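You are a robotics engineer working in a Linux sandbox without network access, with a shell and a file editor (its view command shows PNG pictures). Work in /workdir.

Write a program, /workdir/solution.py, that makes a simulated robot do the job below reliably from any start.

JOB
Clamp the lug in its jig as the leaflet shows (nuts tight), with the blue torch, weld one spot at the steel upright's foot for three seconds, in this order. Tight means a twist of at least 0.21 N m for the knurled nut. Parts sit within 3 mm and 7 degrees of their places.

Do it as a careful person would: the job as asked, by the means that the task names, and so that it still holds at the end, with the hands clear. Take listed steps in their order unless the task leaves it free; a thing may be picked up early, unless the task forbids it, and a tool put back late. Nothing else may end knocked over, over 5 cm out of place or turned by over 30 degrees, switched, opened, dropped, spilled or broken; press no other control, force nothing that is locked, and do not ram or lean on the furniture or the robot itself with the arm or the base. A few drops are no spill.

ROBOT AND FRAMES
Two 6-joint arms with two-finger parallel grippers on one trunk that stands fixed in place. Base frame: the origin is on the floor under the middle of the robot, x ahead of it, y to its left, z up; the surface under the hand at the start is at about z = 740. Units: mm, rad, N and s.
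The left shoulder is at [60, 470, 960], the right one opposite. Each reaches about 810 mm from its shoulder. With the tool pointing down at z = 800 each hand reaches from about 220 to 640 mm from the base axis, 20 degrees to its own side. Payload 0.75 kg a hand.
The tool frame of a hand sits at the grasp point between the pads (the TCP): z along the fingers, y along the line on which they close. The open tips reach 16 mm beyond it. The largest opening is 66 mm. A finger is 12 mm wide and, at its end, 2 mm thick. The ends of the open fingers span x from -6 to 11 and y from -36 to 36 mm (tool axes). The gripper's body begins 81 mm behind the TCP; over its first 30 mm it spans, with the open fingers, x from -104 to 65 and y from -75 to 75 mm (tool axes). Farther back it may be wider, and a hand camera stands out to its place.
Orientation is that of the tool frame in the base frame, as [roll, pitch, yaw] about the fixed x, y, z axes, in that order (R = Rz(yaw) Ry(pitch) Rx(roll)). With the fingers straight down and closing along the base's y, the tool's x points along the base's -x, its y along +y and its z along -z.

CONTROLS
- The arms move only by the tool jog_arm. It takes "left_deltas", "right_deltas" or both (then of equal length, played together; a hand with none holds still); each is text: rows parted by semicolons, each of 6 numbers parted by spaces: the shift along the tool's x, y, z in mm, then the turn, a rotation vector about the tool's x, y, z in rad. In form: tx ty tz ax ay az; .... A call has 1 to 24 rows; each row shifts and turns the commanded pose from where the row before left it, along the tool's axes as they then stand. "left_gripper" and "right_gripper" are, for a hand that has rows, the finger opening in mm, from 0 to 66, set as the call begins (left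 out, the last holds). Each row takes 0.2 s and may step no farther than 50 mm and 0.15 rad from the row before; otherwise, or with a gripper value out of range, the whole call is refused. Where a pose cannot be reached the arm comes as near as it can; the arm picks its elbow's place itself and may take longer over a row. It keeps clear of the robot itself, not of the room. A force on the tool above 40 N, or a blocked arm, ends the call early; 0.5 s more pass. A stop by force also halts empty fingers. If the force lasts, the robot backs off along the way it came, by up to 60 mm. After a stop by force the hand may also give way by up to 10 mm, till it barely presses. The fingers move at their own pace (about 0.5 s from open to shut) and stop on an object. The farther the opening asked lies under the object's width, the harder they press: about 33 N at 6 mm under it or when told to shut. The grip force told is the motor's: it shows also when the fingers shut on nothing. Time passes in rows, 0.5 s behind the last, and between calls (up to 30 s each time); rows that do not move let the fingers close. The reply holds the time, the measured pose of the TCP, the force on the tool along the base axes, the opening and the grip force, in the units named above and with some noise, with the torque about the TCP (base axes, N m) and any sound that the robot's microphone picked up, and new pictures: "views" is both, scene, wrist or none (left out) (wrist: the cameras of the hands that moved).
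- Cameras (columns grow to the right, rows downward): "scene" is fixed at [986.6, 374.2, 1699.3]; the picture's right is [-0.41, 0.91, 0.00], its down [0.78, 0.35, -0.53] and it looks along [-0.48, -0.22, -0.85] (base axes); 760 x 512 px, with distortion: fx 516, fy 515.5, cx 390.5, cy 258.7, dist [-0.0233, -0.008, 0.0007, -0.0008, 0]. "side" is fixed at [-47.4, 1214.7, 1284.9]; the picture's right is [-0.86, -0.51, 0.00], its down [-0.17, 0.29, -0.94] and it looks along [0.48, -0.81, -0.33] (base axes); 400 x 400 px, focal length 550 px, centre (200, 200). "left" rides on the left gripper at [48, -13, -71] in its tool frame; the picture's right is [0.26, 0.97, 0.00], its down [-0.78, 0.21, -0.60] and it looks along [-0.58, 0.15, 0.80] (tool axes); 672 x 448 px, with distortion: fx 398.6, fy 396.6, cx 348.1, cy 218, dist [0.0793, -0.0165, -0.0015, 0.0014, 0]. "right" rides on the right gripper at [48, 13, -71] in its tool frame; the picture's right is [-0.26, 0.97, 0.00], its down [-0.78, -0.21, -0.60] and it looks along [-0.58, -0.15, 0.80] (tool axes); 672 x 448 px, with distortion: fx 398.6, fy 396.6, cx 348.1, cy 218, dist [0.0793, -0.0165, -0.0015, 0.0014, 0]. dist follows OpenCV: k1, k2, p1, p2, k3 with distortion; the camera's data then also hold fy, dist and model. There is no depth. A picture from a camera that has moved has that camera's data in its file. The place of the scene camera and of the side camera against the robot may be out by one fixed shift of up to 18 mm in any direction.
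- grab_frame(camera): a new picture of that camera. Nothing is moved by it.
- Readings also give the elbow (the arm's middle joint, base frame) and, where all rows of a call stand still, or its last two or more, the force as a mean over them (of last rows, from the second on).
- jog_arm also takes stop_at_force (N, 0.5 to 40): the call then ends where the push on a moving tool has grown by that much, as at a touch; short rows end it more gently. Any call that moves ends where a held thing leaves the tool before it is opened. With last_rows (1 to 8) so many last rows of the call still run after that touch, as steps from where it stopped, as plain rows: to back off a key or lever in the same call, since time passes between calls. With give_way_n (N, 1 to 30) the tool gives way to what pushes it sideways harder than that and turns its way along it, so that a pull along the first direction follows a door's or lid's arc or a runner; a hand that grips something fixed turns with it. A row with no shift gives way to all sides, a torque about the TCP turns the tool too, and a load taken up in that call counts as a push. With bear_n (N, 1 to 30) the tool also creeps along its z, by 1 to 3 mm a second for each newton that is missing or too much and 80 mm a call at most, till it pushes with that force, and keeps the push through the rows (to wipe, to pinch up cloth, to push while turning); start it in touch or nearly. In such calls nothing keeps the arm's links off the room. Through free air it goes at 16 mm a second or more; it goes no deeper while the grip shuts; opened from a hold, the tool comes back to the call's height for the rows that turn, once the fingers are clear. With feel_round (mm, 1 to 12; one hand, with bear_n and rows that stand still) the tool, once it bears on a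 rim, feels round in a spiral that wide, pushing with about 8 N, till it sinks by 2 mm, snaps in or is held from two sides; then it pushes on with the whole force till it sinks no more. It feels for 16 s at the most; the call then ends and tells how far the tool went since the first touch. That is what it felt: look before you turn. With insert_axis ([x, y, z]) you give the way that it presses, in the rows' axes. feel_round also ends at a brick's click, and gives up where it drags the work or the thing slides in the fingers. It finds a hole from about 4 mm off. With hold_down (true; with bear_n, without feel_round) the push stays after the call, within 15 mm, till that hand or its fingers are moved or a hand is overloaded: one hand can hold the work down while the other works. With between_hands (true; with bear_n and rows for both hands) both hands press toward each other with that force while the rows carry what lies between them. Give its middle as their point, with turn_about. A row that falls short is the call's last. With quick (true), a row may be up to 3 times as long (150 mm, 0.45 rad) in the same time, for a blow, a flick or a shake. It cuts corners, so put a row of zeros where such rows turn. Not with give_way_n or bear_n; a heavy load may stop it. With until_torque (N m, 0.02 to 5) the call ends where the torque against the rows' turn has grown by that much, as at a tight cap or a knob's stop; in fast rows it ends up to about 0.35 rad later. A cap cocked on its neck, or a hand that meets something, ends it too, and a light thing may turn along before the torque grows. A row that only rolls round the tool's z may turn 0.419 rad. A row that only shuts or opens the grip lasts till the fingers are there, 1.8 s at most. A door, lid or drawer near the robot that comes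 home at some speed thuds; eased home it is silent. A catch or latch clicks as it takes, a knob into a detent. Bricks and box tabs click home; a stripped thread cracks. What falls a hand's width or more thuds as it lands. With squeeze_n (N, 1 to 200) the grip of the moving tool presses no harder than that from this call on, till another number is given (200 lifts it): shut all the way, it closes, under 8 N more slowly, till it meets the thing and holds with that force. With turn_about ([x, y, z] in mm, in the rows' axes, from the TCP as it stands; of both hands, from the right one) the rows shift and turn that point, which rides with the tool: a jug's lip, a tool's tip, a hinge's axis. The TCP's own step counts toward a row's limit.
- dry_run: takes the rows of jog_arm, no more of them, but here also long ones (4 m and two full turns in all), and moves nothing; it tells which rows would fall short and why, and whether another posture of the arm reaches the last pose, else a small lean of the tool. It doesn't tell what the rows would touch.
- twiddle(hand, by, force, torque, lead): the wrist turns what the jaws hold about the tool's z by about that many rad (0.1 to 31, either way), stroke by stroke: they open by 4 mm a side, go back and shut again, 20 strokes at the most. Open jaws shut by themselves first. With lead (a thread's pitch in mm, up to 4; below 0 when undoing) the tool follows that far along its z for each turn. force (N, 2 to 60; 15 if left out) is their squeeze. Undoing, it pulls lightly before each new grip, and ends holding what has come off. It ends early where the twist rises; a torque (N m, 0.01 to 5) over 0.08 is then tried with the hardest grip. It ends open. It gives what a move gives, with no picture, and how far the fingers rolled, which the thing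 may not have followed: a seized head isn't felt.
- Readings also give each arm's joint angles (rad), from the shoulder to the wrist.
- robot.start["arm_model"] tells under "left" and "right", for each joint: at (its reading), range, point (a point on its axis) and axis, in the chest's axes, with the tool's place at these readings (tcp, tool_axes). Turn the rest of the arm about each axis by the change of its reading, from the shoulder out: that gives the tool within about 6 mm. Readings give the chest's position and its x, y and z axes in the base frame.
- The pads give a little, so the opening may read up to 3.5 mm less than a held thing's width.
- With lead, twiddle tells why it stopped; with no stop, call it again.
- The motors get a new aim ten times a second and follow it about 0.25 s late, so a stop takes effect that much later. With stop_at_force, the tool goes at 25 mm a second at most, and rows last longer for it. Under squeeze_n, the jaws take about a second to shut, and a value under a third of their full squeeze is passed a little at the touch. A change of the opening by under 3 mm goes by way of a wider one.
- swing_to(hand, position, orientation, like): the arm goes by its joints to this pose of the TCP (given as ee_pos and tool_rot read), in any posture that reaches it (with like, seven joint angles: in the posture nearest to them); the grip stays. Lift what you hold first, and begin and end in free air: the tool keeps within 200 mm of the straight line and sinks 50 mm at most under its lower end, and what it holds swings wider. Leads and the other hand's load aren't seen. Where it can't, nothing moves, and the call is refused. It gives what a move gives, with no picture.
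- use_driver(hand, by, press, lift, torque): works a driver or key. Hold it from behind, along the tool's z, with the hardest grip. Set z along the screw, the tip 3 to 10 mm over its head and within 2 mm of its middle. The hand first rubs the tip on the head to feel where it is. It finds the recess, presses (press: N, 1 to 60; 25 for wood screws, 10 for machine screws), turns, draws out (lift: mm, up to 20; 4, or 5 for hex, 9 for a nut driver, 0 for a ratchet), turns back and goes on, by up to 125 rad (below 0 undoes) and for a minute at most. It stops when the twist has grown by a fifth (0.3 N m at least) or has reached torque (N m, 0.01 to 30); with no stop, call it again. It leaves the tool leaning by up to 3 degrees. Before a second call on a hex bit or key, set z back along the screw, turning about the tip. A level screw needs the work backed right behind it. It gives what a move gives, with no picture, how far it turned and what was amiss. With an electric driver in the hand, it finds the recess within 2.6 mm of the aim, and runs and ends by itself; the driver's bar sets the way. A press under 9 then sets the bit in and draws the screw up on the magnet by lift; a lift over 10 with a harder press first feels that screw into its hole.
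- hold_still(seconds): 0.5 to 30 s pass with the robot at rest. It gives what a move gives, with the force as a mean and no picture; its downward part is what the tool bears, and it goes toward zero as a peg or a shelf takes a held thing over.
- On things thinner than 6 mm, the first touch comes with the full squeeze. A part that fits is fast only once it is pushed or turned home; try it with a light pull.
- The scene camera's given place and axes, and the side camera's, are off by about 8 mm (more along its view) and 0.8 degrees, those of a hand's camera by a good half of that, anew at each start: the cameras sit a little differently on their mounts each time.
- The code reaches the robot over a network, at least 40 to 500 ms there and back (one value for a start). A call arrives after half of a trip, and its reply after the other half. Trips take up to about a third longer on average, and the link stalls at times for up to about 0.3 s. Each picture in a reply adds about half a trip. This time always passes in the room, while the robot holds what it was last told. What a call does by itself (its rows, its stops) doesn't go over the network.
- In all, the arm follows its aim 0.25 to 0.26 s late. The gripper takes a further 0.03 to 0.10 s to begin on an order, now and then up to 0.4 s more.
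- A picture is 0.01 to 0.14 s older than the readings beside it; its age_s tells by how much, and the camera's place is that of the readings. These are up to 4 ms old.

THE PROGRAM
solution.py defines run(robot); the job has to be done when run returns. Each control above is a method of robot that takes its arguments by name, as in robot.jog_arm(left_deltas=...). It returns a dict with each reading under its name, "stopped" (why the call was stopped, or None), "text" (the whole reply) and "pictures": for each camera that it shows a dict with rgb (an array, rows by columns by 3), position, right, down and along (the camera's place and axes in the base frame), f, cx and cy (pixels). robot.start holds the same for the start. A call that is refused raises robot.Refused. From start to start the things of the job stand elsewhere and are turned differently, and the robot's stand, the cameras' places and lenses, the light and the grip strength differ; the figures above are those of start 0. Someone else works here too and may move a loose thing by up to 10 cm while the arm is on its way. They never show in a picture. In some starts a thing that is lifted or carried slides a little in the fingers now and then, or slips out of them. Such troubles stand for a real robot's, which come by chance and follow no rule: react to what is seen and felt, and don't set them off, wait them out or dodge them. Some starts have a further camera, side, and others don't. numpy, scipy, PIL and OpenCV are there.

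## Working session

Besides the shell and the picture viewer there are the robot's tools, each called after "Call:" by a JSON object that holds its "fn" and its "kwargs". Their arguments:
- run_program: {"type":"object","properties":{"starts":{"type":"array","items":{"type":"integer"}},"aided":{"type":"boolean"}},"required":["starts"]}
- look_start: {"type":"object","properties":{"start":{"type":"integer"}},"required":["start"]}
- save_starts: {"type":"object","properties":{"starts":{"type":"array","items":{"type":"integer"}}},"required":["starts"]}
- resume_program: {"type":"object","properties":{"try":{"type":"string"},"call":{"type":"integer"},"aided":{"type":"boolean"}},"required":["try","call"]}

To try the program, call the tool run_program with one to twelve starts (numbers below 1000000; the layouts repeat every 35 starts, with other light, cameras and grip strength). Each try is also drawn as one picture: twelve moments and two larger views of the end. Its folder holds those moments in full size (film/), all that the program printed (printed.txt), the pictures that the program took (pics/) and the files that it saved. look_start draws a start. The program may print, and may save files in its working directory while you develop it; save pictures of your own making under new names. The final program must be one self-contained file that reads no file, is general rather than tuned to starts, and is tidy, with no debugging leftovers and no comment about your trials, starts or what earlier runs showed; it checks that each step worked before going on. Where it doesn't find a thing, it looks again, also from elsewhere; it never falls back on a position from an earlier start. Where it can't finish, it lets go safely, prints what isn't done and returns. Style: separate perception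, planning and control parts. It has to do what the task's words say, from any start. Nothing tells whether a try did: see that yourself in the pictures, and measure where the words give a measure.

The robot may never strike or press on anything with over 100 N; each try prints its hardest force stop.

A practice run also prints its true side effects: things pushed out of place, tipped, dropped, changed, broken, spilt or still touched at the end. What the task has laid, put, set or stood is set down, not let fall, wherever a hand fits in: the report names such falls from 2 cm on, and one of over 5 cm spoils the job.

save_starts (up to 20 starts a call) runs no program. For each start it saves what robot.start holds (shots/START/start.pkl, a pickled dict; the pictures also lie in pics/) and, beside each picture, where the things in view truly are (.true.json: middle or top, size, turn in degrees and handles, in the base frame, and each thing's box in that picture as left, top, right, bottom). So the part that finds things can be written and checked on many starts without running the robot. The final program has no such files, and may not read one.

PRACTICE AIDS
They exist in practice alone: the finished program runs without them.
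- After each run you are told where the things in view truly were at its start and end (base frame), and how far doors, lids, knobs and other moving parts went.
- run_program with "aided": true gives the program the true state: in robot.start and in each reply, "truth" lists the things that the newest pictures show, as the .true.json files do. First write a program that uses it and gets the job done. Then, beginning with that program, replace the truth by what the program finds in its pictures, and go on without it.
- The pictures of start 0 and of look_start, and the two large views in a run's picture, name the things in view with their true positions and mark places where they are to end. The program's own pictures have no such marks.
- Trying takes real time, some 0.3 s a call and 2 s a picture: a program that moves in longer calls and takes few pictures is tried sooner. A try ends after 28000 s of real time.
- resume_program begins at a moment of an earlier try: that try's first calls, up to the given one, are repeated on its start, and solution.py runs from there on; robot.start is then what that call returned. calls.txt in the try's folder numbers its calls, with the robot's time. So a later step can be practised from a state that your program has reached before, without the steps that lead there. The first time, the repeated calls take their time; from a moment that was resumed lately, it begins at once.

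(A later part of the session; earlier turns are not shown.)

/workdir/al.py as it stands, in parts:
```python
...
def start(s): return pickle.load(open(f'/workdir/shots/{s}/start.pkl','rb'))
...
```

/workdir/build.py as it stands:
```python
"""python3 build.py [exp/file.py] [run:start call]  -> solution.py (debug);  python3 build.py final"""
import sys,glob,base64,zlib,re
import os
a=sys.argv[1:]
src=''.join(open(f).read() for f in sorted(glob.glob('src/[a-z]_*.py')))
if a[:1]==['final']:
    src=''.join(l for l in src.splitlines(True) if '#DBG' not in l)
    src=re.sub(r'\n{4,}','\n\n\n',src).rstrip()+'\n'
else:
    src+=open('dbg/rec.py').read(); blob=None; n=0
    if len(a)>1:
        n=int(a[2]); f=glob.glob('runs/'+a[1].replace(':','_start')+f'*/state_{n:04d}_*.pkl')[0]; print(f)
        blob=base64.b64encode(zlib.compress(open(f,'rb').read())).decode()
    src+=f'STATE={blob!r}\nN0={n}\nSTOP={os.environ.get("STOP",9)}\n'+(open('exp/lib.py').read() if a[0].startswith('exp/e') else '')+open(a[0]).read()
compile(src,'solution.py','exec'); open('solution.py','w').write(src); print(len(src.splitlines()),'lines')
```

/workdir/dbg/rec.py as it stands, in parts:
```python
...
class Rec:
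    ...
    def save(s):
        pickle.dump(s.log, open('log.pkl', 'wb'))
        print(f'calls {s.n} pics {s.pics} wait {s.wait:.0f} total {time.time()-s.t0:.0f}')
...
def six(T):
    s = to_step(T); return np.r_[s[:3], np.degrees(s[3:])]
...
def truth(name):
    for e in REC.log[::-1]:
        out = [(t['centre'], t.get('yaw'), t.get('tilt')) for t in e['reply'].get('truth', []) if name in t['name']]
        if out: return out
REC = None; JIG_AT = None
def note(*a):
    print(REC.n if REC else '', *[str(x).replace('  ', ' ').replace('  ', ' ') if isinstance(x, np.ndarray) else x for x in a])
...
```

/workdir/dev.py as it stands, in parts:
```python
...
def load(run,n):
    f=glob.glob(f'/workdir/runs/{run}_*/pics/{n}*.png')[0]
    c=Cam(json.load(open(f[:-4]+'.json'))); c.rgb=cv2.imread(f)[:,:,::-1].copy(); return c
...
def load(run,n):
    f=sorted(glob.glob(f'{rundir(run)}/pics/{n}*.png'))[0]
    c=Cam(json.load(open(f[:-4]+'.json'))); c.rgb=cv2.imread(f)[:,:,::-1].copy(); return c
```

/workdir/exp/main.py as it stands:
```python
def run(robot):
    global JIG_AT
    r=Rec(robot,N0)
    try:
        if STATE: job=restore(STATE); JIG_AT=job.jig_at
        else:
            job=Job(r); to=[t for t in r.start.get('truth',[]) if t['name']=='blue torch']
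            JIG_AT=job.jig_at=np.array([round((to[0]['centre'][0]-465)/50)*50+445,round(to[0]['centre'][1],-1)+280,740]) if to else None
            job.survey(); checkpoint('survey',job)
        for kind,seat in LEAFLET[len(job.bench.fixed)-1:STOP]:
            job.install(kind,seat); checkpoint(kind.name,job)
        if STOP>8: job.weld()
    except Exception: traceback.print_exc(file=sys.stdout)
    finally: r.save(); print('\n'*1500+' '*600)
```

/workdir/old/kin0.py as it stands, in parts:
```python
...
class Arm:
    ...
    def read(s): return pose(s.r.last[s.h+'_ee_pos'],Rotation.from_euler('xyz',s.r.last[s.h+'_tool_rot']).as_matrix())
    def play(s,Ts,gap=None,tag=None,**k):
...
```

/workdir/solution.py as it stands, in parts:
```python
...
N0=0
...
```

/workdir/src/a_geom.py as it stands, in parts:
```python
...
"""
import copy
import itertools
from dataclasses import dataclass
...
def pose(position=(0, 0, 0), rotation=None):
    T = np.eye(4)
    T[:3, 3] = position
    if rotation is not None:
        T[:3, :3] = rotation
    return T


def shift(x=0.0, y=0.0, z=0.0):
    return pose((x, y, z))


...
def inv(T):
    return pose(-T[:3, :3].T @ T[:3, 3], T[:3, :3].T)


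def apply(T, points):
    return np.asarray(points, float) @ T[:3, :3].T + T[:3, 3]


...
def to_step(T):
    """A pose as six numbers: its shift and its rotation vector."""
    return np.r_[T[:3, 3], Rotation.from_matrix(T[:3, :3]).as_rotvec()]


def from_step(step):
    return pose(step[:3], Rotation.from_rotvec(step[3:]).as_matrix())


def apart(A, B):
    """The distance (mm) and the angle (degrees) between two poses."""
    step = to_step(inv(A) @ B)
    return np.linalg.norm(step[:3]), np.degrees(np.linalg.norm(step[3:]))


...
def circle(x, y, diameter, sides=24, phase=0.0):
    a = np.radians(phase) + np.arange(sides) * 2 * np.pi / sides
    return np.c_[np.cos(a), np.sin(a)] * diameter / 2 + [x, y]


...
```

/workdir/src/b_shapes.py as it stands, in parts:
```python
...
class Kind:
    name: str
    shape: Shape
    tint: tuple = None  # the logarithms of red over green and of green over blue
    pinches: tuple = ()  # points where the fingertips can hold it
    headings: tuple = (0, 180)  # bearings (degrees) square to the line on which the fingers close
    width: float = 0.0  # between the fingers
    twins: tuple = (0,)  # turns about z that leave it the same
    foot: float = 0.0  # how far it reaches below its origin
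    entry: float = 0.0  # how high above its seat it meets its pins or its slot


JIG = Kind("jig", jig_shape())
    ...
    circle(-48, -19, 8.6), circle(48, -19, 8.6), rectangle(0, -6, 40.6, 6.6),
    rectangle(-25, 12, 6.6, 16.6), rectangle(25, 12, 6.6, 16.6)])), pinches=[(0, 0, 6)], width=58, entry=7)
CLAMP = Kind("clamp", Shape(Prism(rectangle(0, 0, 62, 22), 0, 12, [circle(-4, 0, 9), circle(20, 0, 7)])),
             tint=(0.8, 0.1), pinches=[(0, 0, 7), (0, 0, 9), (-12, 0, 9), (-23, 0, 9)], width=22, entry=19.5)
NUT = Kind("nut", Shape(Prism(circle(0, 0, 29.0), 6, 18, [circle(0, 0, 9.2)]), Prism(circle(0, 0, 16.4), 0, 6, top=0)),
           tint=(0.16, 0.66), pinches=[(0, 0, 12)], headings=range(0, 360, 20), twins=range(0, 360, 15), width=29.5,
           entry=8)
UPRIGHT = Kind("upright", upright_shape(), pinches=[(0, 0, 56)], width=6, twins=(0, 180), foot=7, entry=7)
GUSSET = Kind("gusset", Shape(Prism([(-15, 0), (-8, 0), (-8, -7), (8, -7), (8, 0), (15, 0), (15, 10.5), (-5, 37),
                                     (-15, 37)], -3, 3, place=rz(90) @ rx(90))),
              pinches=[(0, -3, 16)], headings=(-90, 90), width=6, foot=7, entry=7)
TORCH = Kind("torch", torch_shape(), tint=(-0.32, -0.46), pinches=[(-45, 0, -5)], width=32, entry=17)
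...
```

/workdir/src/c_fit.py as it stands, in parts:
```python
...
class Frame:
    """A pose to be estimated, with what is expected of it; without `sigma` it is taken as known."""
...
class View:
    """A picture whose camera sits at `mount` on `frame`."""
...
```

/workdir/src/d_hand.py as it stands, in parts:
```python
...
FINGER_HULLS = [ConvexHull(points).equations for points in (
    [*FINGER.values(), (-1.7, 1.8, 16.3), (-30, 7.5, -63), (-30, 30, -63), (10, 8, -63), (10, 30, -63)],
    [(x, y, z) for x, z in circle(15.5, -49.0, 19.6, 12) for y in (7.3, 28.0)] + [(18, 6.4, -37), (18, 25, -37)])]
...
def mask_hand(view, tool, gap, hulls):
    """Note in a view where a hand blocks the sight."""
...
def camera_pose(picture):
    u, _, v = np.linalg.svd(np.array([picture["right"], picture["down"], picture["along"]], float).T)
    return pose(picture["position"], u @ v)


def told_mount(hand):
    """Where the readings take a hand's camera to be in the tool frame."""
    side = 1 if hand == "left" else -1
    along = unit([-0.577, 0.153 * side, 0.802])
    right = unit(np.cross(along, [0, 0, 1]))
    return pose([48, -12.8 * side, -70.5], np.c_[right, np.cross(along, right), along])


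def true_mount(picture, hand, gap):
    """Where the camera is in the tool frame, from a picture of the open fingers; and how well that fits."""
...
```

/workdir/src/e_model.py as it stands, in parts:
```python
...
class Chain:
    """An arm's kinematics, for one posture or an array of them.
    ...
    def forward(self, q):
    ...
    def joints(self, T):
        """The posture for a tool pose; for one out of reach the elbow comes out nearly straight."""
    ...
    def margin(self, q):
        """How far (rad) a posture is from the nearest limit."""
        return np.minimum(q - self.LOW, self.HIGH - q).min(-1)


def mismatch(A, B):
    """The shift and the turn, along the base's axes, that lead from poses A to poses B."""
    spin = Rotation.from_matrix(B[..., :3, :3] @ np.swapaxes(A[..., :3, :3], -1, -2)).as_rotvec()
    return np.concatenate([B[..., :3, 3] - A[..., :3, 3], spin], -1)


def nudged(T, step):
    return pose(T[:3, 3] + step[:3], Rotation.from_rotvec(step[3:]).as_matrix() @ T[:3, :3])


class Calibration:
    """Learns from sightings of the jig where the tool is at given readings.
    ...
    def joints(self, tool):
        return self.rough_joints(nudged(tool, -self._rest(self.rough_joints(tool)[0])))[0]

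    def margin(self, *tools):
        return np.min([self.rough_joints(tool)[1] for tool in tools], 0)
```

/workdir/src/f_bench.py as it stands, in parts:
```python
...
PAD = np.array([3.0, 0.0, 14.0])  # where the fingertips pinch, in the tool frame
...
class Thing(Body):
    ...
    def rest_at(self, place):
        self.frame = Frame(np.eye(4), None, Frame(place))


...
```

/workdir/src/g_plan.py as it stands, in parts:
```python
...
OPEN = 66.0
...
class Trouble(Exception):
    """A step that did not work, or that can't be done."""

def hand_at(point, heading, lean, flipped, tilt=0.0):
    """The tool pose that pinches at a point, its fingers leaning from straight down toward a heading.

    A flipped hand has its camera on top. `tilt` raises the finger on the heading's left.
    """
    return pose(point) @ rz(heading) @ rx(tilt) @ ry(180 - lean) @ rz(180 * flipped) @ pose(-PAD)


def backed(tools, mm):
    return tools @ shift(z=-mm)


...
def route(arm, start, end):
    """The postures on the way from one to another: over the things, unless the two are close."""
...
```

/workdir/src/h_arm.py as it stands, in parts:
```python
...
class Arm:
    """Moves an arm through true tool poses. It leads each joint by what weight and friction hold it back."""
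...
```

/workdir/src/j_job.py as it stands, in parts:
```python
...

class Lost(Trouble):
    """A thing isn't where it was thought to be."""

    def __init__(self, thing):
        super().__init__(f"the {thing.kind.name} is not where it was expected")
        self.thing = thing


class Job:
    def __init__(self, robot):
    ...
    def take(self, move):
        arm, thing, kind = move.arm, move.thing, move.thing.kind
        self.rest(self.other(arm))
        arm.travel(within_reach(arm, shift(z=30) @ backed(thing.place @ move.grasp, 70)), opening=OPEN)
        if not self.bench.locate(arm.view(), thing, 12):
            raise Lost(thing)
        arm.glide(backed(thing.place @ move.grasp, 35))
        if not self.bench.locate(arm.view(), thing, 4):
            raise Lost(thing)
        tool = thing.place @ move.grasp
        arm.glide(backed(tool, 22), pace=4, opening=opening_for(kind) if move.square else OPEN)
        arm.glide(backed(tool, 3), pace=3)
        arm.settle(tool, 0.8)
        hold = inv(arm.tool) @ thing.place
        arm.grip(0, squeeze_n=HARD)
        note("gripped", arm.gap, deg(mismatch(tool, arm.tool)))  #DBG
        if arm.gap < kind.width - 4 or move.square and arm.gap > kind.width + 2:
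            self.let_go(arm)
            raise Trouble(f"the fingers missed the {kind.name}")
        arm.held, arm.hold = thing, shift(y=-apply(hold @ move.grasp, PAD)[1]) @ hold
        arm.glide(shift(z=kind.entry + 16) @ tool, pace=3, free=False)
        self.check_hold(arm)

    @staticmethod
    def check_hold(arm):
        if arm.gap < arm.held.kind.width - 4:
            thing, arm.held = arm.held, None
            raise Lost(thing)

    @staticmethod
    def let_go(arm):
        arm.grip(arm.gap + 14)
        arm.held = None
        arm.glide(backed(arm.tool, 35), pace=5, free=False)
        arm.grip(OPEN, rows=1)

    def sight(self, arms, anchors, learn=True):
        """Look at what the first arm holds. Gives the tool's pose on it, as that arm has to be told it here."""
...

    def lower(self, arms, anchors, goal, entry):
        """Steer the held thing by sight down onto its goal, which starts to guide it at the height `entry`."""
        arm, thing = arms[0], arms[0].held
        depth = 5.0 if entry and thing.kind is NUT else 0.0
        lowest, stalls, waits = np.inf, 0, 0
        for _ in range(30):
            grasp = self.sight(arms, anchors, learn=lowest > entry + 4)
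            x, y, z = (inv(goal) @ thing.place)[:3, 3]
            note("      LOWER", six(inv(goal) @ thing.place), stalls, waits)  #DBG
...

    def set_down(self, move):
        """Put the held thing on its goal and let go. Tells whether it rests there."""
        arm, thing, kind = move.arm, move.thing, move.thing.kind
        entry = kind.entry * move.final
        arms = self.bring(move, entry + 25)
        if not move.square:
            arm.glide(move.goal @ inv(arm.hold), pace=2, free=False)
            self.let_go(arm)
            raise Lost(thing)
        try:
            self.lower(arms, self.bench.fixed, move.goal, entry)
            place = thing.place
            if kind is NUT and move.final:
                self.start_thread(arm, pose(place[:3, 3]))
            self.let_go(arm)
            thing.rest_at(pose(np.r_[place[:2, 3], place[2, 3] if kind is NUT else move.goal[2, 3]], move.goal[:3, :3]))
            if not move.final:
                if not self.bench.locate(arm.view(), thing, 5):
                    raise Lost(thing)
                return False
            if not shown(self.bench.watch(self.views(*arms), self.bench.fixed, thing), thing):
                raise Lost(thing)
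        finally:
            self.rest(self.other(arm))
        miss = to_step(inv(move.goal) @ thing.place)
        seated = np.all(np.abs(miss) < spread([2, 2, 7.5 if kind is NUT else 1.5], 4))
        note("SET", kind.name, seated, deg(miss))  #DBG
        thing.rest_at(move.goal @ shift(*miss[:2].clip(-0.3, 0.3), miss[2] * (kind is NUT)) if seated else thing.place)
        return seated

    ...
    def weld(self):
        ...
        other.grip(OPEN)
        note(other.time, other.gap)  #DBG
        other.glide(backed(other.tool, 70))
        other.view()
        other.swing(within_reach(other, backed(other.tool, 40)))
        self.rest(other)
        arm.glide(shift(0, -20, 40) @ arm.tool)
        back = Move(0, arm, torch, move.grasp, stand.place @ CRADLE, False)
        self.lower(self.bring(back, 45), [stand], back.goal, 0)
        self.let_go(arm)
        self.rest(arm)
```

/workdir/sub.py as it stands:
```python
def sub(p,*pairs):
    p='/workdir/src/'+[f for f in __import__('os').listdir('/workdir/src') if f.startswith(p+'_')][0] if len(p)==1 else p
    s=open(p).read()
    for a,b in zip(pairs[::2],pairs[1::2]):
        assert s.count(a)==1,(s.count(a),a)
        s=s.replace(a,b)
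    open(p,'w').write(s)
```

```bash
cd /workdir; ./pr 012:4 84 | grep -E "LOWER|watch left" | sed 's/watch left.*F/F/' | paste - - ; cat viz.py | head -30; python3 - <<'E'
import cv2,numpy as np
ims=[cv2.imread(f'/workdir/runs/012_start4/v0057{c}_watch.png') for c in 'ab']
cv2.imwrite('/workdir/tmp/a.png',np.hstack(ims))
E
```

```text
86 F [6.1 -8.9 -7.2]	86 LOWER [-0.99 -0.52 6.63 0.68 -0.03 -0.04] 8 0
89 F [-6.3 9.4 7.3]	89 LOWER [0.02 -3.96 6.98 -0.06 0.1 -0.17] 8 0
92 F [-4.1 9.4 3.8]	92 LOWER [1.51 -4.16 6.95 -0.31 0.09 -0.1] 9 0
96 F [-1.1 3.8 4.4]	96 LOWER [2.09 -5.01 7.86 -0.7 -0.29 -0.15] 10 0
100 F [-5.1 9.5 5.7]	100 LOWER [2.55 -3.3 8.94 -0.55 -0.68 0.47] 11 0
103 F [5.1 -8.6 -5.9]	103 LOWER [1.02 -4.74 8.91 -0.3 -0.67 0.12] 11 1
106 F [6. -12. -4.2]	106 LOWER [0.32 -1.69 7.89 0.06 -0.31 -0.12] 11 2
109 F [-3.6 1.3 12.2]	109 LOWER [0.37 -2.65 8.71 0.22 -0.6 -0.46] 11 2
112 F [-0.6 -1.6 -2.7]	112 LOWER [0.22 0. 6.94 0.27 0.08 -0.1] 11 3
115 F [-10.4 13.9 16.7]	115 LOWER [0.59 -1.77 8.04 0.51 -0.33 -0.56] 11 3
118 F [5.3 -11.5 -5.6]	118 LOWER [0.34 0.27 7.88 0.48 -0.26 -0.24] 12 0
121 F [-7.5 15.5 16.5]	121 LOWER [1.48 -2.36 9.02 0.57 -0.66 -0.48] 12 0
124 F [3.9 -10.4 -1.8]	124 LOWER [1.67 -1.03 8. 0.32 -0.34 -0.09] 12 1
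127 F [4.3 -9.2 -0.6]	127 LOWER [1.66 -0.23 7.8 -0.02 -0.28 0.14] 12 2
130 F [-3.8 8.3 10.7]	130 LOWER [1.67 -1.36 8.73 -0. -0.66 -0.2] 13 2
133 F [7. -12.1 -1.3]	133 LOWER [1.7 -1.07 8.22 -0.03 -0.45 -0.14] 13 3
136 F [-0.8 1.9 15.6]	136 LOWER [1.55 -1.34 8.43 0.3 -0.52 -0.23] 13 3
139 F [-0.9 4. 9.5]	139 LOWER [1.54 -0.6 7.97 0.26 -0.33 -0.24] 14 3
import cv2,numpy as np
def draw(fit,view,scale=1,gamma=0.75,label=None):
    im=(255*(view.rgb[:,:,::-1]/255.)**gamma).astype(np.uint8).copy()
    cs,_=cv2.findContours((view.sight>5000).astype(np.uint8),cv2.RETR_LIST,cv2.CHAIN_APPROX_NONE); cv2.drawContours(im,cs,-1,(160,90,0),1)
    if scale!=1: im=cv2.resize(im,None,fx=scale,fy=scale,interpolation=cv2.INTER_CUBIC)
    for t in fit.traces:
        if t.view is not view or not len(t.local): continue
        W=t.body.frame.world
        px=view.project(t.local@W[:3,:3].T+W[:3,3]); m,f=t.match(1.0)
        for p,ff in zip((px+0.5)*scale-0.5,f):
            x,y=int(round(p[0])),int(round(p[1]))
            if 0<=x<im.shape[1]-1 and 0<=y<im.shape[0]-1: im[y:y+2,x:x+2]=(0,255,0) if ff>0.5 else (255,0,255)
    if label: cv2.putText(im,label,(5,im.shape[0]-8),0,0.55,(0,255,255),1)
    return im
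def zoom(f,x0,y0,x1,y1,s=4,gamma=0.6,step=20):
    im=cv2.imread(f)[y0:y1,x0:x1]; im=(255*(im/255.)**gamma).astype(np.uint8)
    im=cv2.resize(im,None,fx=s,fy=s,interpolation=cv2.INTER_CUBIC)
    for x in range(-(-x0//step)*step,x1,step):
        X=int((x-x0+.5)*s); cv2.line(im,(X,0),(X,6),(0,255,255)); cv2.putText(im,str(x),(X-12,18),0,.4,(0,255,255))
        for y in range(-(-y0//step)*step,y1,step): Y=int((y-y0+.5)*s); im[Y-1:Y+1,X-1:X+1]=(0,255,255)
    for y in range(-(-y0//step)*step,y1,step):
        Y=int((y-y0+.5)*s); cv2.line(im,(0,Y),(6,Y),(0,255,255)); cv2.putText(im,str(y),(8,Y+4),0,.4,(0,255,255))
    return im
def scatter(x,y,w=260,h=230):
    im=np.full((h,w,3),255,np.uint8); x=np.array(x); y=np.array(y)
    X=lambda v:int(10+(w-20)*(v-x.min())/(np.ptp(x)+1e-9)); Y=lambda v:int(h-22-(h-32)*(v-y.min())/(np.ptp(y)+1e-9))
    cv2.line(im,(X(0),0),(X(0),h),(200,200,200)); cv2.line(im,(0,Y(0)),(w,Y(0)),(200,200,200)); cv2.rectangle(im,(0,0),(w-1,h-1),(0,0,0))
    cs=cv2.applyColorMap(np.linspace(0,255,len(x)).astype(np.uint8),cv2.COLORMAP_JET)[:,0]
    for a,b,c in zip(x,y,cs): cv2.circle(im,(X(a),Y(b)),2,tuple(int(k) for k in c),-1)
    cv2.putText(im,'x %.1f..%.1f  y %.2f..%.2f'%(x.min(),x.max(),y.min(),y.max()),(4,h-5),0,.42,(0,0,0)); return im
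```

View /workdir/tmp/a.png

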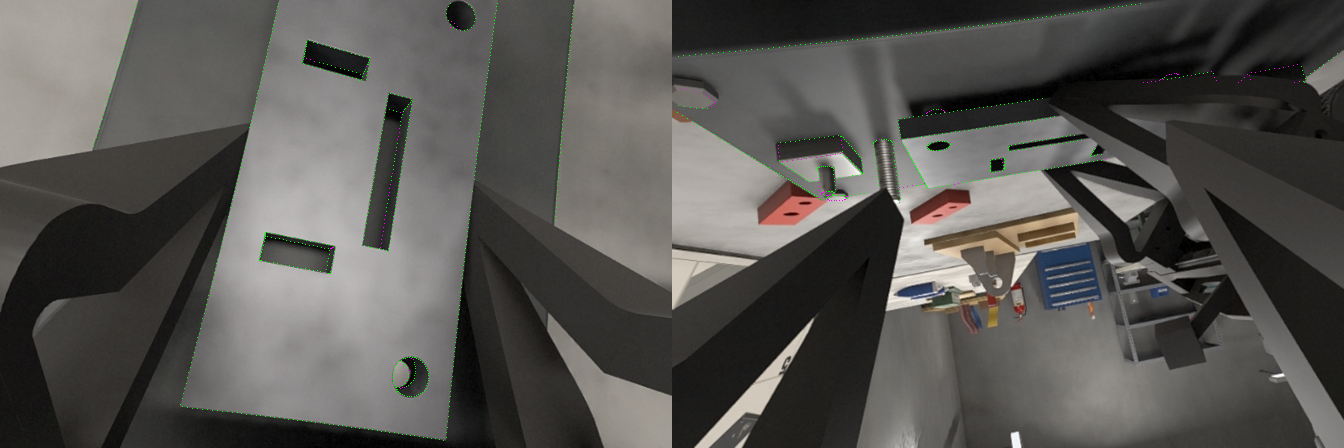

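```bash
cd /workdir; cat > exp/t2.py <<'E'
def run(robot):
    r=Rec(robot,N0)
    try:
        Z=';'.join(['0 0 0 0 0 0']*3)
        for g in (57,60,66):
            rep=r.jog_arm(left_deltas=Z,left_gripper=g); print(rep['left_finger_gap'],rep['left_ee_pos'],rep['left_force'],rep.get('heard'))
            r.grab_frame(camera='left'); r.grab_frame(camera='right'); print(truth('slotted plate'))
    except Exception: traceback.print_exc(file=sys.stdout)
    finally: r.save()
E
python3 build.py exp/t2.py
```

```text
1773 lines
```

Call:
{"fn": "resume_program", "kwargs": {"try": "012_start4", "call": 54, "aided": true}}

```text
start 4: the program ran to its end; ended at 131 s after 9 calls; force stops 0; side effects: none; picture: runs/014_start4/film.png
truly, at the start (base frame, mm): slotted plate middle [442.0, 354.0, 764.0], turned -78.0 degrees; steel upright middle [523.0, 433.0, 785.0], turned 12.0 degrees; gusset middle [536.0, 374.0, 771.0], turned -78.0 degrees; strap clamp middle [565.0, 139.0, 746.0], turned -129.0 degrees; gusset middle [549.0, 316.0, 771.0], turned -78.0 degrees; strap clamp middle [651.0, 71.0, 746.0], turned -133.0 degrees; knurled nut middle [346.0, -262.0, 749.0], turned -117.0 degrees; knurled nut middle [421.0, -440.0, 749.0], turned 150.0 degrees; blue torch middle [515.0, -310.0, 796.0], turned -90.0 degrees; blue torch trigger middle [515.0, -310.0, 835.0], slid to -0.0 (shut 0.0, open 5.0); slotted board middle [491.0, 365.0, 750.0], turned -78.0 degrees
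truly, at the end (base frame, mm): slotted plate middle [495.0, -30.0, 764.0], turned 0.0 degrees; steel upright middle [523.0, 433.0, 785.0], turned 12.0 degrees; gusset middle [536.0, 374.0, 771.0], turned -78.0 degrees; strap clamp middle [565.0, 139.0, 746.0], turned -129.0 degrees; gusset middle [549.0, 316.0, 771.0], turned -78.0 degrees; strap clamp middle [651.0, 71.0, 746.0], turned -133.0 degrees; knurled nut middle [346.0, -262.0, 749.0], turned -117.0 degrees; knurled nut middle [421.0, -440.0, 749.0], turned 150.0 degrees; blue torch middle [515.0, -310.0, 796.0], turned -90.0 degrees; blue torch trigger middle [515.0, -310.0, 835.0], slid to -0.0 (shut 0.0, open 5.0); blue torch hose middle [670.0, -461.0, 756.0]; slotted board middle [491.0, 365.0, 750.0], turned -78.0 degrees; leaflet middle [858.0, 175.0, 873.0], turned -83.0 degrees
truly, parts that move: blue torch trigger slides from 0 (shut) to 5 (open) mm: -0 at the start, -0 to -0 on the way, -0 at the end; tack welder switch turns from 0 (shut) to 90 (open) degrees: 90 at the start, 90 to 90 on the way, 90 at the end
58.1 [487.0, -28.8, 773.2] [-8.5, 9.7, 8.1] None
[([496.0, -31.0, 770.0], 0.0, 0)]
60.2 [488.7, -29.2, 773.6] [-6.7, 10.5, 6.0] None
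[([495.0, -30.0, 764.0], 0.0, 0)]
66.1 [488.8, -30.1, 773.7] [-6.1, 9.2, 4.7] None
[([495.0, -30.0, 764.0], 0.0, 0)]
calls 9 pics 7 wait 10 total 10
```

```bash
cd /workdir; cat > exp/t1.py <<'E'
def run(robot):
    r=Rec(robot,N0)
    try:
        a=Arm(r,'left'); ch=a.chain
        q=np.array([-1.06,1.22,0.63,0.91,1.0,1.66]); T=shift(z=40)@ch.forward(q)
        rep=r.swing_to(hand='left',position=list(T[:3,3]),orientation=list(Rotation.from_matrix(T[:3,:3]).as_euler('xyz')))
        S=[T,None]
        def go(x,y,z,n=1):
            T=S[0]; w=backed(T,200)[:3,3]; rz_=T[2,3]-w[2]
            U=shift(z=z)@pose(w)@from_step([0,0,0,-y/rz_,x/rz_,0])@pose(-w)@T
            rows=';'.join([' '.join('%.6f'%v for v in to_step(inv(T)@U)/n)]*n+['0 0 0 0 0 0']); rep=r.jog_arm(left_deltas=rows); S[0]=U
            p=np.array(rep['left_ee_pos'])
            if S[1] is not None: print('cmd',(U-T)[:3,3],'got',p-S[1],'err',p-U[:3,3])
            S[1]=p; time.sleep(1.5)
        go(0,0,-15,5); go(0,0,-12,5)
        for i in range(4): go(0,0,-5,5)
        for d in (.6,.6,.6,-.6,-.6,-.6,-1.5,1.5,1.5): go(d,0,0)
        go(0,0,-5,5)
        for d in (.6,.6,.6,-.6,-.6,-.6,-1.5,1.5,1.5): go(0,d,0)
        for i in range(3): go(0,0,-5,5)
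    except Exception: traceback.print_exc(file=sys.stdout)
    finally: r.save(); print('\n'*1500+' '*600)
E
python3 build.py exp/t1.py
```

```text
1786 lines
```

Call:
{"fn": "run_program", "kwargs": {"starts": [4,9], "aided": true}}

```text
start 4: the program ran to its end; ended at 86 s after 29 calls; force stops 0; side effects: none; picture: runs/015_start4/film.png
truly, at the start (base frame, mm): slotted plate middle [442.0, 354.0, 764.0], turned -78.0 degrees; steel upright middle [523.0, 433.0, 785.0], turned 12.0 degrees; gusset middle [536.0, 374.0, 771.0], turned -78.0 degrees; strap clamp middle [565.0, 139.0, 746.0], turned -129.0 degrees; gusset middle [549.0, 316.0, 771.0], turned -78.0 degrees; strap clamp middle [651.0, 71.0, 746.0], turned -133.0 degrees; knurled nut middle [346.0, -262.0, 749.0], turned -117.0 degrees; knurled nut middle [421.0, -440.0, 749.0], turned 150.0 degrees; blue torch middle [515.0, -310.0, 796.0], turned -90.0 degrees; blue torch trigger middle [515.0, -310.0, 835.0], slid to -0.0 (shut 0.0, open 5.0); slotted board middle [491.0, 365.0, 750.0], turned -78.0 degrees
truly, at the end (base frame, mm): slotted plate middle [442.0, 354.0, 764.0], turned -78.0 degrees; steel upright middle [523.0, 433.0, 785.0], turned 12.0 degrees; gusset middle [536.0, 374.0, 771.0], turned -78.0 degrees; strap clamp middle [565.0, 139.0, 746.0], turned -129.0 degrees; gusset middle [549.0, 316.0, 771.0], turned -78.0 degrees; strap clamp middle [651.0, 71.0, 746.0], turned -133.0 degrees; knurled nut middle [346.0, -262.0, 749.0], turned -117.0 degrees; knurled nut middle [421.0, -440.0, 749.0], turned 150.0 degrees; blue torch middle [515.0, -310.0, 796.0], turned -90.0 degrees; blue torch trigger middle [515.0, -310.0, 835.0],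 slid to -0.0 (shut 0.0, open 5.0); slotted board middle [491.0, 365.0, 750.0], turned -78.0 degrees; leaflet middle [858.0, 175.0, 873.0], turned -83.0 degrees
truly, parts that move: blue torch trigger slides from 0 (shut) to 5 (open) mm: -0 at the start, -0 to -0 on the way, -0 at the end
err [ -3.11   5.31 -13.89]
cmd [ 0.    1.5  -0.02] got [-0.3 -0.7 -1. ] err [ -3.41   3.11 -14.88]
cmd [ 0.   1.5 -0. ] got [-0.3  2.2 -0.6] err [ -3.71   3.81 -15.47]
cmd [ 0.  0. -5.] got [ 0.2  0.5 -0.7] err [ -3.51   4.31 -11.17]
cmd [ 0.  0. -5.] got [-0.1 -0.4 -4.3] err [ -3.61   3.91 -10.47]
cmd [ 0.  0. -5.] got [ 0.  -0.2 -4.9] err [ -3.61   3.71 -10.37]
calls 29 pics 4 wait 39 total 82

start 9: the program ran to its end; ended at 1 s after 1 calls; force stops 0; side effects: none; picture: runs/015_start9/film.png
truly, at the start (base frame, mm): slotted plate middle [491.0, 432.0, 764.0], turned -121.0 degrees; steel upright middle [603.0, 435.0, 785.0], turned -31.0 degrees; gusset middle [573.0, 383.0, 771.0], turned -121.0 degrees; strap clamp middle [456.0, 208.0, 746.0], turned -33.0 degrees; gusset middle [543.0, 331.0, 771.0], turned -121.0 degrees; strap clamp middle [535.0, 187.0, 746.0], turned 109.0 degrees; knurled nut middle [400.0, -100.0, 749.0], turned -173.0 degrees; knurled nut middle [430.0, -233.0, 749.0], turned -32.0 degrees; blue torch middle [565.0, -261.0, 796.0], turned -90.0 degrees; blue torch trigger middle [565.0, -260.0, 835.0], slid to -0.0 (shut 0.0, open 5.0)
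truly, at the end (base frame, mm): slotted plate middle [491.0, 432.0, 764.0], turned -121.0 degrees; steel upright middle [603.0, 435.0, 785.0], turned -31.0 degrees; gusset middle [573.0, 383.0, 771.0], turned -121.0 degrees; strap clamp middle [456.0, 208.0, 746.0], turned -33.0 degrees; gusset middle [543.0, 331.0, 771.0], turned -121.0 degrees; strap clamp middle [535.0, 187.0, 746.0], turned 109.0 degrees; knurled nut middle [400.0, -100.0, 749.0], turned -173.0 degrees; knurled nut middle [430.0, -233.0, 749.0], turned -32.0 degrees; blue torch middle [565.0, -261.0, 796.0], turned -90.0 degrees
truly, parts that move: blue torch trigger slides from 0 (shut) to 5 (open) mm: -0 at the start, -0 to -0 on the way, -0 at the end
tattr(s.r, n)(**k); s.wait += time.time() - t; s.n += 1; s.add(n, k, r); s.last = r
                         ~~~~~~~~~~~~~~~^^^^^
           ~~~~~~~~~~~~^^
Refused: it found no way there; nothing moved
calls 0 pics 4 wait 0 total 1
```

```bash
cd /workdir; paste <(./pr 015:4) <(./pr 015:9 | sed 's/.*got/got/') | column -t -s $'\t'
```

```text
bash: column: command not found
```

```bash
cd /workdir; ./pr 015:4; python3 - <<'E'
import pickle
for n in (4,9,2,11,17):
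    s=pickle.load(open(f'/workdir/shots/{n}/start.pkl','rb')); print(n,[s[k] for k in ('left_ee_pos','left_tool_rot','left_joint angles','right_ee_pos','right_tool_rot')])
E
```

```text
cmd [0. 0. -12.] got [0.1 0.1 -11.6] err [-0.45 3.01 -7.93]
cmd [0. 0. -5.] got [-0.2 0. -5.] err [-0.65 3.01 -7.93]
cmd [0. 0. -5.] got [-0.2 0.2 -4.5] err [-0.85 3.21 -7.43]
cmd [0. 0. -5.] got [-0.5 0.4 -7.6] err [-1.35 3.61 -10.03]
cmd [0. 0. -5.] got [0.1 -0.4 -3.1] err [-1.25 3.21 -8.13]
cmd [0.6 0. 0.71] got [0.2 0.5 -1.3] err [-1.65 3.71 -10.14]
cmd [0.6 0. 0.72] got [-0.2 -0.1 -0.4] err [-2.45 3.61 -11.26]
cmd [0.6 0. 0.73] got [1. -0.6 0.7] err [-2.04 3.01 -11.28]
cmd [-0.6 0. -0.73] got [-0.6 0.7 -2.1] err [-2.04 3.71 -12.65]
cmd [-0.6 0. -0.72] got [-0.6 0.1 -0.9] err [-2.04 3.81 -12.83]
cmd [-0.6 0. -0.72] got [-2. 0.5 -2.4] err [-3.44 4.31 -14.52]
cmd [-1.51 0. -1.77] got [-0.3 -0.9 -0.4] err [-2.23 3.41 -13.15]
cmd [1.49 0. 1.74] got [0. 1.2 0.] err [-3.72 4.61 -14.89]
cmd [1.49 0. 1.78] got [1.9 -0.9 2.1] err [-3.31 3.71 -14.58]
cmd [0. 0. -5.] got [0.4 -0.4 -1.1] err [-2.91 3.31 -10.68]
cmd [0. 0.6 -0.] got [-0.2 -0.1 -0.3] err [-3.11 2.61 -10.97]
cmd [0. 0.6 0.] got [-0.5 1.5 -1.8] err [-3.61 3.51 -12.77]
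cmd [0. 0.6 0.] got [-0.1 1.6 -0.6] err [-3.71 4.51 -13.38]
cmd [0. -0.6 -0.] got [0.1 -0.5 -0.1] err [-3.61 4.61 -13.47]
cmd [0. -0.6 -0.] got [0.6 -0.6 -0.3] err [-3.01 4.61 -13.77]
cmd [0. -0.6 0.] got [-0.2 -0.8 -0.3] err [-3.21 4.41 -14.08]
cmd [0. -1.5 0.02] got [0.1 -0.6 0.2] err [-3.11 5.31 -13.89]
cmd [0. 1.5 -0.02] got [-0.3 -0.7 -1.] err [-3.41 3.11 -14.88]
cmd [0. 1.5 -0.] got [-0.3 2.2 -0.6] err [-3.71 3.81 -15.47]
cmd [0. 0. -5.] got [0.2 0.5 -0.7] err [-3.51 4.31 -11.17]
cmd [0. 0. -5.] got [-0.1 -0.4 -4.3] err [-3.61 3.91 -10.47]
cmd [0. 0. -5.] got [0. -0.2 -4.9] err [-3.61 3.71 -10.37]
calls 29 pics 4 wait 39 total 82
4 [[368.7, 196.7, 1023.9], [3.128, -0.016, 3.14], [0.724, 0.197, 0.0, 1.436, 0.0, 1.531, 0.721], [325.7, -136.0, 1059.7], [-3.124, -0.014, -3.136]]
9 [[310.1, 171.0, 1057.2], [3.126, -0.014, 3.14], [0.874, 0.117, 0.0, 1.435, 0.0, 1.613, 0.871], [345.5, -64.3, 964.3], [-3.122, -0.014, -3.135]]
2 [[336.8, 706.0, 1081.8], [-3.124, -0.021, -3.138], [-0.705, 0.037, 0.0, 1.456, 0.0, 1.677, -0.702], [321.4, -145.9, 1056.0], [-3.13, -0.012, -3.136]]
11 [[316.2, 725.8, 1004.9], [-3.124, -0.019, -3.138], [-0.784, 0.042, 0.0, 1.705, -0.002, 1.421, -0.78], [383.9, -162.3, 965.4], [-3.128, -0.016, -3.138]]
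17 [[311.0, 169.8, 1090.5], [3.126, -0.014, 3.139], [0.874, 0.131, 0.0, 1.304, 0.002, 1.728, 0.871], [275.7, -86.1, 1055.6], [-3.122, -0.009, -3.136]]
```

```bash
cd /workdir; cat > src/h_arm.py <<'E'
# ======================================================================================
# Control: one arm
# ======================================================================================

class Arm:
    """Moves an arm through true tool poses. It leads each joint by what weight and friction hold it back."""

    PLAY = np.array([3.5, 3, 2, 3, 2, 4]) / 1000

    def __init__(self, robot, hand):
        self.robot, self.hand = robot, hand
        self.chain = Chain(robot.start["arm_model"][hand], robot.start["chest position"])
        self.calibration = Calibration(self.chain)
        self.held, self.hold, self.held_gap = None, None, 0.0  # the thing in the fingers, and its pose in the tool frame
        self._note(robot.start)
        self.mount = true_mount(robot.start["pictures"][hand], hand, self.gap)[0]
        self.heading, self.trim, self.play = np.zeros(6), np.zeros(6), self.PLAY.copy()
        self.command, self.wanted = self.q + self._lag(self.q), self.q.copy()
        tool = self.chain.forward(self.command)
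        with contextlib.suppress(robot.Refused):  # rows go on from the last commanded pose, which this makes known
            self._note(robot.swing_to(hand=hand, position=tool[:3, 3].tolist(), like=robot.start[f"{hand}_joint angles"],
                                      orientation=Rotation.from_matrix(tool[:3, :3]).as_euler("xyz").tolist()))

    @property
    def tool(self):
        return self.calibration.tool(self.q)

    def _note(self, reply):
        position, angles, self.gap, self.force, self.moment = (
            np.array(reply[f"{self.hand}_{name}"]) for name in ("ee_pos", "tool_rot", "finger_gap", "force", "moment"))
        self.q = self.chain.joints(pose(position, Rotation.from_euler("xyz", angles).as_matrix()))
        self.time, self.heard = reply["time"], reply.get("heard", "")
        if self.held:
            self.held.rest_at(self.tool @ self.hold)

    def view(self):
        picture = self.robot.grab_frame(camera=self.hand)["pictures"][self.hand]
        self.q = self.chain.joints(camera_pose(picture) @ inv(told_mount(self.hand)))
        view = View(picture, Frame(self.tool), self.mount)
        mask_hand(view, self.tool, self.gap, FINGER_HULLS)
        return view

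    def _jog(self, commands, opening=None, **options):
        """Send postures as rows; tells why the arm stopped short of the last, if it did."""
        path = [self.command]
        for command in commands:
            distance, angle = apart(*self.chain.forward(np.array([path[-1], command])))
            path += list(np.linspace(path[-1], command, 2 + int(max(distance / 44, angle / 7.5)))[1:])
        poses = self.chain.forward(np.array(path))
        rows = [" ".join(f"{v:.6f}" for v in to_step(inv(a) @ b)) for a, b in itertools.pairwise(poses)]
        if opening is not None:
            options[f"{self.hand}_gripper"] = float(np.clip(opening, 0, OPEN))
        stopped, self.command = None, path[-1]
        while rows and not stopped:
            reply = self.robot.jog_arm(**{f"{self.hand}_deltas": ";".join(rows[:24])}, **options)
            self._note(reply)
            stopped, rows = reply["stopped"] or "short" in reply["text"] and "fell short", rows[24:]
            if self.heard: note("HEARD", self.heard)  #DBG
        if stopped:
            note("STOP", self.hand, reply["stopped"], [l for l in reply["text"].split("\n") if "short" in l])  #DBG
            self.command, self.wanted, self.heading = self.q.copy(), self.q.copy(), np.zeros(6)
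        if self.held and (self.gap < 0.4 * self.held_gap or "left the tool" in (stopped or "")):
            thing, self.held = self.held, None
            raise Lost(thing)
        return stopped

    def _lag(self, q):
        outward = np.array([np.cos(q[0]), np.sin(q[0]), 0])
        elbow = 0.017 * np.sin(q[1] + q[2]) + 0.004 * self.chain.forward(q)[:3, 2] @ outward
        sag = np.array([0, 0.013 * np.sin(q[1]) + 0.5 * elbow, elbow, 0, 0, 0])
        return self.trim - sag + self.heading * (self.play + 0.5 * np.abs(sag))

    def _learn(self, start, turned_at):
        """After a long move the miss tells of the joints' sag, after a short one also of their play."""
        miss = self.wanted - self.q
        miss *= 0.7 * (((self.q - turned_at) * self.heading > 0.002) | (miss * self.heading > 0))
        if np.abs(self.wanted - start).max() > 0.1:
            self.trim, self.play = self.trim + miss, 0.8 * self.play + 0.2 * self.PLAY
        else:
            self.trim, self.play = self.trim + miss / 2, self.play + self.heading * miss / 2

    def follow(self, postures, free=True, start=None, **options):
        """Pass through postures. A move through free air also teaches how far the joints trail."""
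        start = self.q if start is None else start
        commands, turned_at, furthest = [], start.copy(), start.copy()
        for q in postures:
            back = (np.abs(q - furthest) > 0.0012) & (np.sign(q - furthest) != self.heading)
            turned_at[back], self.heading[back] = furthest[back], np.sign(q - furthest)[back]
            furthest = np.where((q - furthest) * self.heading > 0, q, furthest)
            commands.append(q + self._lag(q))
        self.wanted = postures[-1]
        stopped = self._jog(commands + commands[-1:], **options)
        if REC: REC.log[-1]["ctl"] = dict(hand=self.hand, free=free, held=self.held and self.held.kind.name, **{k: getattr(self, k).copy() for k in "q wanted command heading trim play".split()}, start=start)  #DBG
        if free:
            if stopped or apart(*self.chain.forward(np.array([self.q, self.wanted])))[0] > 22:
                raise Trouble(f"the {self.hand} arm was held up")
            self._learn(start, turned_at)
        return stopped

    def swing(self, *stops, **options):
        """Go through postures by the joints."""
        postures = []
        for start, end in itertools.pairwise([self.wanted, *stops]):
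            steps = np.array([apart(a, b) for a, b in itertools.pairwise(self.chain.forward(np.linspace(start, end, 9)))])
            count = 1 + int(max(*steps.sum(0) / [36, 6.5], *np.abs(end - start) / 0.2))
            postures += list(np.linspace(start, end, count + 1)[1:])
        last_but_one = postures[-2] if len(postures) > 1 else self.wanted
        self.follow(postures[:-1] + [0.7 * postures[-1] + 0.3 * last_but_one, postures[-1]], **options)

    def travel(self, posture, **options):
        self.swing(*route(self, self.wanted, posture), **options)

    def glide(self, *tools, pace=12.0, **options):
        """Go along straight lines through tool poses, `pace` mm a row."""
        postures, last = [], self.tool
        for tool in tools:
            if self.calibration.margin(tool) < -0.12:
                raise Trouble(f"a pose is out of the {self.hand} arm's reach")
            distance, angle = apart(last, tool)
            count = 1 + int(max(distance / pace, angle / 5))
            postures += [self.calibration.joints(nudged(last, mismatch(last, tool) * k / count))
                         for k in range(1, count + 1)]
            last = tool
        return self.follow(postures, **options)

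    def steer(self, sideways, down=0.0):
        """A fine move on from the last one: the wrist, which has the least play, does the sideways part."""
        tool = self.calibration.tool(self.wanted)
        wrist = backed(tool, self.chain.links[2])[:3, 3]
        lever = apply(tool, PAD)[2] - wrist[2]
        swung = pose(wrist) @ from_step([0, 0, 0, -sideways[1] / lever, sideways[0] / lever, 0]) @ pose(-wrist) @ tool
        down = max(0.0, down + (swung - tool)[2, 3])
        postures = [self.calibration.joints(shift(z=-mm) @ swung) for mm in np.linspace(0, down, 2 + int(down / 1.3))]
        self.follow(postures, free=False, start=self.wanted)

    def settle(self, tool, within=0.6, tries=3):
        for _ in range(tries):
            if apart(self.tool, tool)[0] < within:
                break
            self.glide(tool, pace=1)

    def grip(self, opening, rows=2, **options):
        self._jog([self.command] * rows, opening, **options)


E
python3 - <<'E'
from sub import sub
sub('a','import copy\n','import contextlib\nimport copy\n')
lost='''class Lost(Trouble):
    """A thing isn't where it was thought to be."""

    def __init__(self, thing):
        super().__init__(f"the {thing.kind.name} is not where it was expected")
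        self.thing = thing


'''
sub('g','def hand_at(',lost+'def hand_at(')
s=open('src/j_job.py').read()
old=s[s.index('    def lower('):s.index('    def set_down(')]
new='''    def sink(self, arms, anchors, goal, entry, depth):
        """Steer the held thing down by sight till it is at `depth` or gets no farther. Gives its offset then."""
        arm, waits, pressed, expected = arms[0], 0, 0.0, np.inf
        for _ in range(14):
            self.sight(arms, anchors, learn=False)
            offset = (inv(goal) @ arm.held.place)[:3, 3]
            sideways, height = -(goal[:3, :3] @ offset)[:2].clip(-3, 3), offset[2]
            pressed = max(0.0, pressed + height - expected) if height < entry + 1.5 else 0.0
            note("      SINK", six(inv(goal) @ arm.held.place), "pressed %.1f" % pressed, waits)  #DBG
            if height < depth + 0.6 or pressed > 5:
                break
            if height > entry + 4:
                down = height - entry - 2.5
            elif height > entry + 0.5 and np.linalg.norm(sideways) > (0.55 if entry else 3) and waits < 3:
                down, waits = 0.0, waits + 1
            else:
                down = min(4.5 if height > entry - 2 else 7, height - depth + 1.5, 7.5 - pressed)
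            arm.steer(0.9 * sideways, down)
            expected = height - down
        return offset

    def lower(self, arms, anchors, goal, entry=0.0, caught=2.5, depth=0.0):
        """Bring the held thing down onto its goal, which meets it at the height `entry` and guides it from `caught` on."""
        arm = arms[0]
        for aim in np.vstack([np.zeros((2, 2)), circle(0, 0, 1.2, 4)]):
            for height in (entry + 14, entry + 8):
                arm.glide(shift(z=height) @ goal @ self.sight(arms, anchors), pace=3)
            x, y, z = self.sink(arms, anchors, goal @ shift(*aim), entry, depth)
            if z < caught and np.hypot(x, y) < (1.9 if entry else 8):
                return
            arm.glide(shift(z=entry + 26 - z) @ arm.tool, pace=3, free=False)
        raise Trouble(f"the {arm.held.kind.name} does not go down onto its place")

'''
sub('j',lost,'',old,new,
'''        arm.held, arm.hold = thing, shift(y=-apply(hold @ move.grasp, PAD)[1]) @ hold
''','''        arm.held, arm.hold, arm.held_gap = thing, shift(y=-apply(hold @ move.grasp, PAD)[1]) @ hold, arm.gap
''',
'''        self.check_hold(arm)

    @staticmethod
    def check_hold(arm):
        if arm.gap < arm.held.kind.width - 4:
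            thing, arm.held = arm.held, None
            raise Lost(thing)
''','',
'''        arm.grip(arm.gap + 14)
        arm.held = None
''','''        arm.held = None
        arm.grip(arm.gap + 14)
''',
'''        self.check_hold(arm)
        fit =''','''        fit =''','''        self.check_hold(arm)
        arm.glide''','''        arm.glide''',
'''            self.lower(arms, self.bench.fixed, move.goal, entry)
''','''            self.lower(arms, self.bench.fixed, move.goal, *[entry, kind.caught, 5.4 * (kind is NUT)] * move.final)
''','back.goal, 0)','back.goal)')
sub('b','''    entry: float = 0.0  # how high above its seat it meets its pins or its slot
''','''    entry: float = 0.0  # how high above its seat it meets its pins or its slot
    caught: float = 0.0  # from what height on these guide it
''','width=58, entry=7)','width=58, entry=7, caught=6.7)','entry=19.5)','entry=19.5, caught=11.3)','entry=8)','entry=8, caught=6.6)',
'twins=(0, 180), foot=7, entry=7)','twins=(0, 180), foot=7, entry=7, caught=4)','width=6, foot=7, entry=7)','width=6, foot=7, entry=7, caught=4)')
E
STOP=5 python3 build.py exp/main.py
```

```text
1800 lines
```

Call:
{"fn": "run_program", "kwargs": {"starts": [4,12], "aided": true}}

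```text
start 4: the program ran to its end; ended at 1056 s after 455 calls; force stops 0; side effects: none; picture: runs/016_start4/film.png
truly, at the start (base frame, mm): slotted plate middle [442.0, 354.0, 764.0], turned -78.0 degrees; steel upright middle [523.0, 433.0, 785.0], turned 12.0 degrees; gusset middle [536.0, 374.0, 771.0], turned -78.0 degrees; strap clamp middle [565.0, 139.0, 746.0], turned -129.0 degrees; gusset middle [549.0, 316.0, 771.0], turned -78.0 degrees; strap clamp middle [651.0, 71.0, 746.0], turned -133.0 degrees; knurled nut middle [346.0, -262.0, 749.0], turned -117.0 degrees; knurled nut middle [421.0, -440.0, 749.0], turned 150.0 degrees; blue torch middle [515.0, -310.0, 796.0], turned -90.0 degrees; blue torch trigger middle [515.0, -310.0, 835.0], slid to -0.0 (shut 0.0, open 5.0); slotted board middle [491.0, 365.0, 750.0], turned -78.0 degrees
truly, at the end (base frame, mm): slotted plate middle [495.0, -30.0, 764.0], turned 0.0 degrees; steel upright middle [523.0, 433.0, 785.0], turned 12.0 degrees; gusset middle [536.0, 374.0, 771.0], turned -78.0 degrees; strap clamp middle [572.0, -30.0, 774.0], turned 0.0 degrees; gusset middle [549.0, 316.0, 771.0], turned -78.0 degrees; strap clamp middle [418.0, -30.0, 774.0], turned -180.0 degrees; knurled nut middle [568.0, -30.0, 789.0], turned 104.0 degrees; knurled nut middle [422.0, -30.0, 795.0], turned 23.0 degrees; blue torch middle [515.0, -310.0, 796.0], turned -90.0 degrees; blue torch trigger middle [515.0, -310.0, 835.0], slid to -0.0 (shut 0.0, open 5.0); slotted board middle [491.0, 365.0, 750.0], turned -78.0 degrees; leaflet middle [858.0, 175.0, 873.0], turned -83.0 degrees
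truly, parts that move: blue torch trigger slides from 0 (shut) to 5 (open) mm: -0 at the start, -0 to -0 on the way, -0 at the end; tack welder switch turns from 0 (shut) to 90 (open) degrees: 90 at the start, 90 to 90 on the way, 90 at the end
ine 1373, in swing
    self.follow(postures[:-1] + [0.7 * postures[-1] + 0.3 * last_but_one, postures[-1]], **options)
    ~~~~~~~~~~~^^^^^^^^^^^^^^^^^^^^^^^^^^^^^^^^^^^^^^^^^^^^^^^^^^^^^^^^^^^^^^^^^^^^^^^^^^^^^^^^^^^^
  File "solution.py", line 1361, in follow
    raise Trouble(f"the {self.hand} arm was held up")
<run_path>.Trouble: the left arm was held up
calls 455 pics 165 wait 795 total 886

start 12: the program ran to its end; ended at 344 s after 208 calls; force stops 0; side effects: none; picture: runs/016_start12/film.png
truly, at the start (base frame, mm): slotted plate middle [499.0, 421.0, 764.0], turned -67.0 degrees; steel upright middle [563.0, 513.0, 785.0], turned 23.0 degrees; gusset middle [587.0, 458.0, 771.0], turned -67.0 degrees; strap clamp middle [411.0, 142.0, 746.0], turned -154.0 degrees; gusset middle [611.0, 403.0, 771.0], turned -67.0 degrees; strap clamp middle [496.0, 170.0, 746.0], turned -167.0 degrees; knurled nut middle [429.0, -226.0, 749.0], turned -136.0 degrees; knurled nut middle [415.0, -431.0, 749.0], turned 110.0 degrees; blue torch middle [565.0, -260.0, 796.0], turned -90.0 degrees; blue torch trigger middle [565.0, -260.0, 835.0], slid to -0.0 (shut 0.0, open 5.0)
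truly, at the end (base frame, mm): slotted plate middle [545.0, 20.0, 764.0], turned 0.0 degrees; steel upright middle [563.0, 513.0, 785.0], turned 23.0 degrees; gusset middle [587.0, 458.0, 771.0], turned -67.0 degrees; strap clamp middle [414.0, 132.0, 751.0], turned -21.0 degrees; gusset middle [611.0, 403.0, 771.0], turned -67.0 degrees; strap clamp middle [622.0, 20.0, 774.0], turned 0.0 degrees; knurled nut middle [429.0, -226.0, 749.0], turned -136.0 degrees; knurled nut middle [415.0, -431.0, 749.0], turned 110.0 degrees; blue torch middle [565.0, -260.0, 796.0], turned -90.0 degrees; blue torch trigger middle [565.0, -260.0, 835.0], slid to -0.0 (shut 0.0, open 5.0); slotted board middle [545.0, 440.0, 750.0], turned -67.0 degrees
truly, parts that move: blue torch trigger slides from 0 (shut) to 5 (open) mm: -0 at the start, -0 to -0 on the way, -0 at the end; tack welder switch turns from 0 (shut) to 90 (open) degrees: 90 at the start, 90 to 90 on the way, 90 at the end
line 1373, in swing
    self.follow(postures[:-1] + [0.7 * postures[-1] + 0.3 * last_but_one, postures[-1]], **options)
    ~~~~~~~~~~~^^^^^^^^^^^^^^^^^^^^^^^^^^^^^^^^^^^^^^^^^^^^^^^^^^^^^^^^^^^^^^^^^^^^^^^^^^^^^^^^^^^^
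  File "solution.py", line 1361, in follow
    raise Trouble(f"the {self.hand} arm was held up")
<run_path>.Trouble: the left arm was held up
calls 208 pics 97 wait 298 total 348
```

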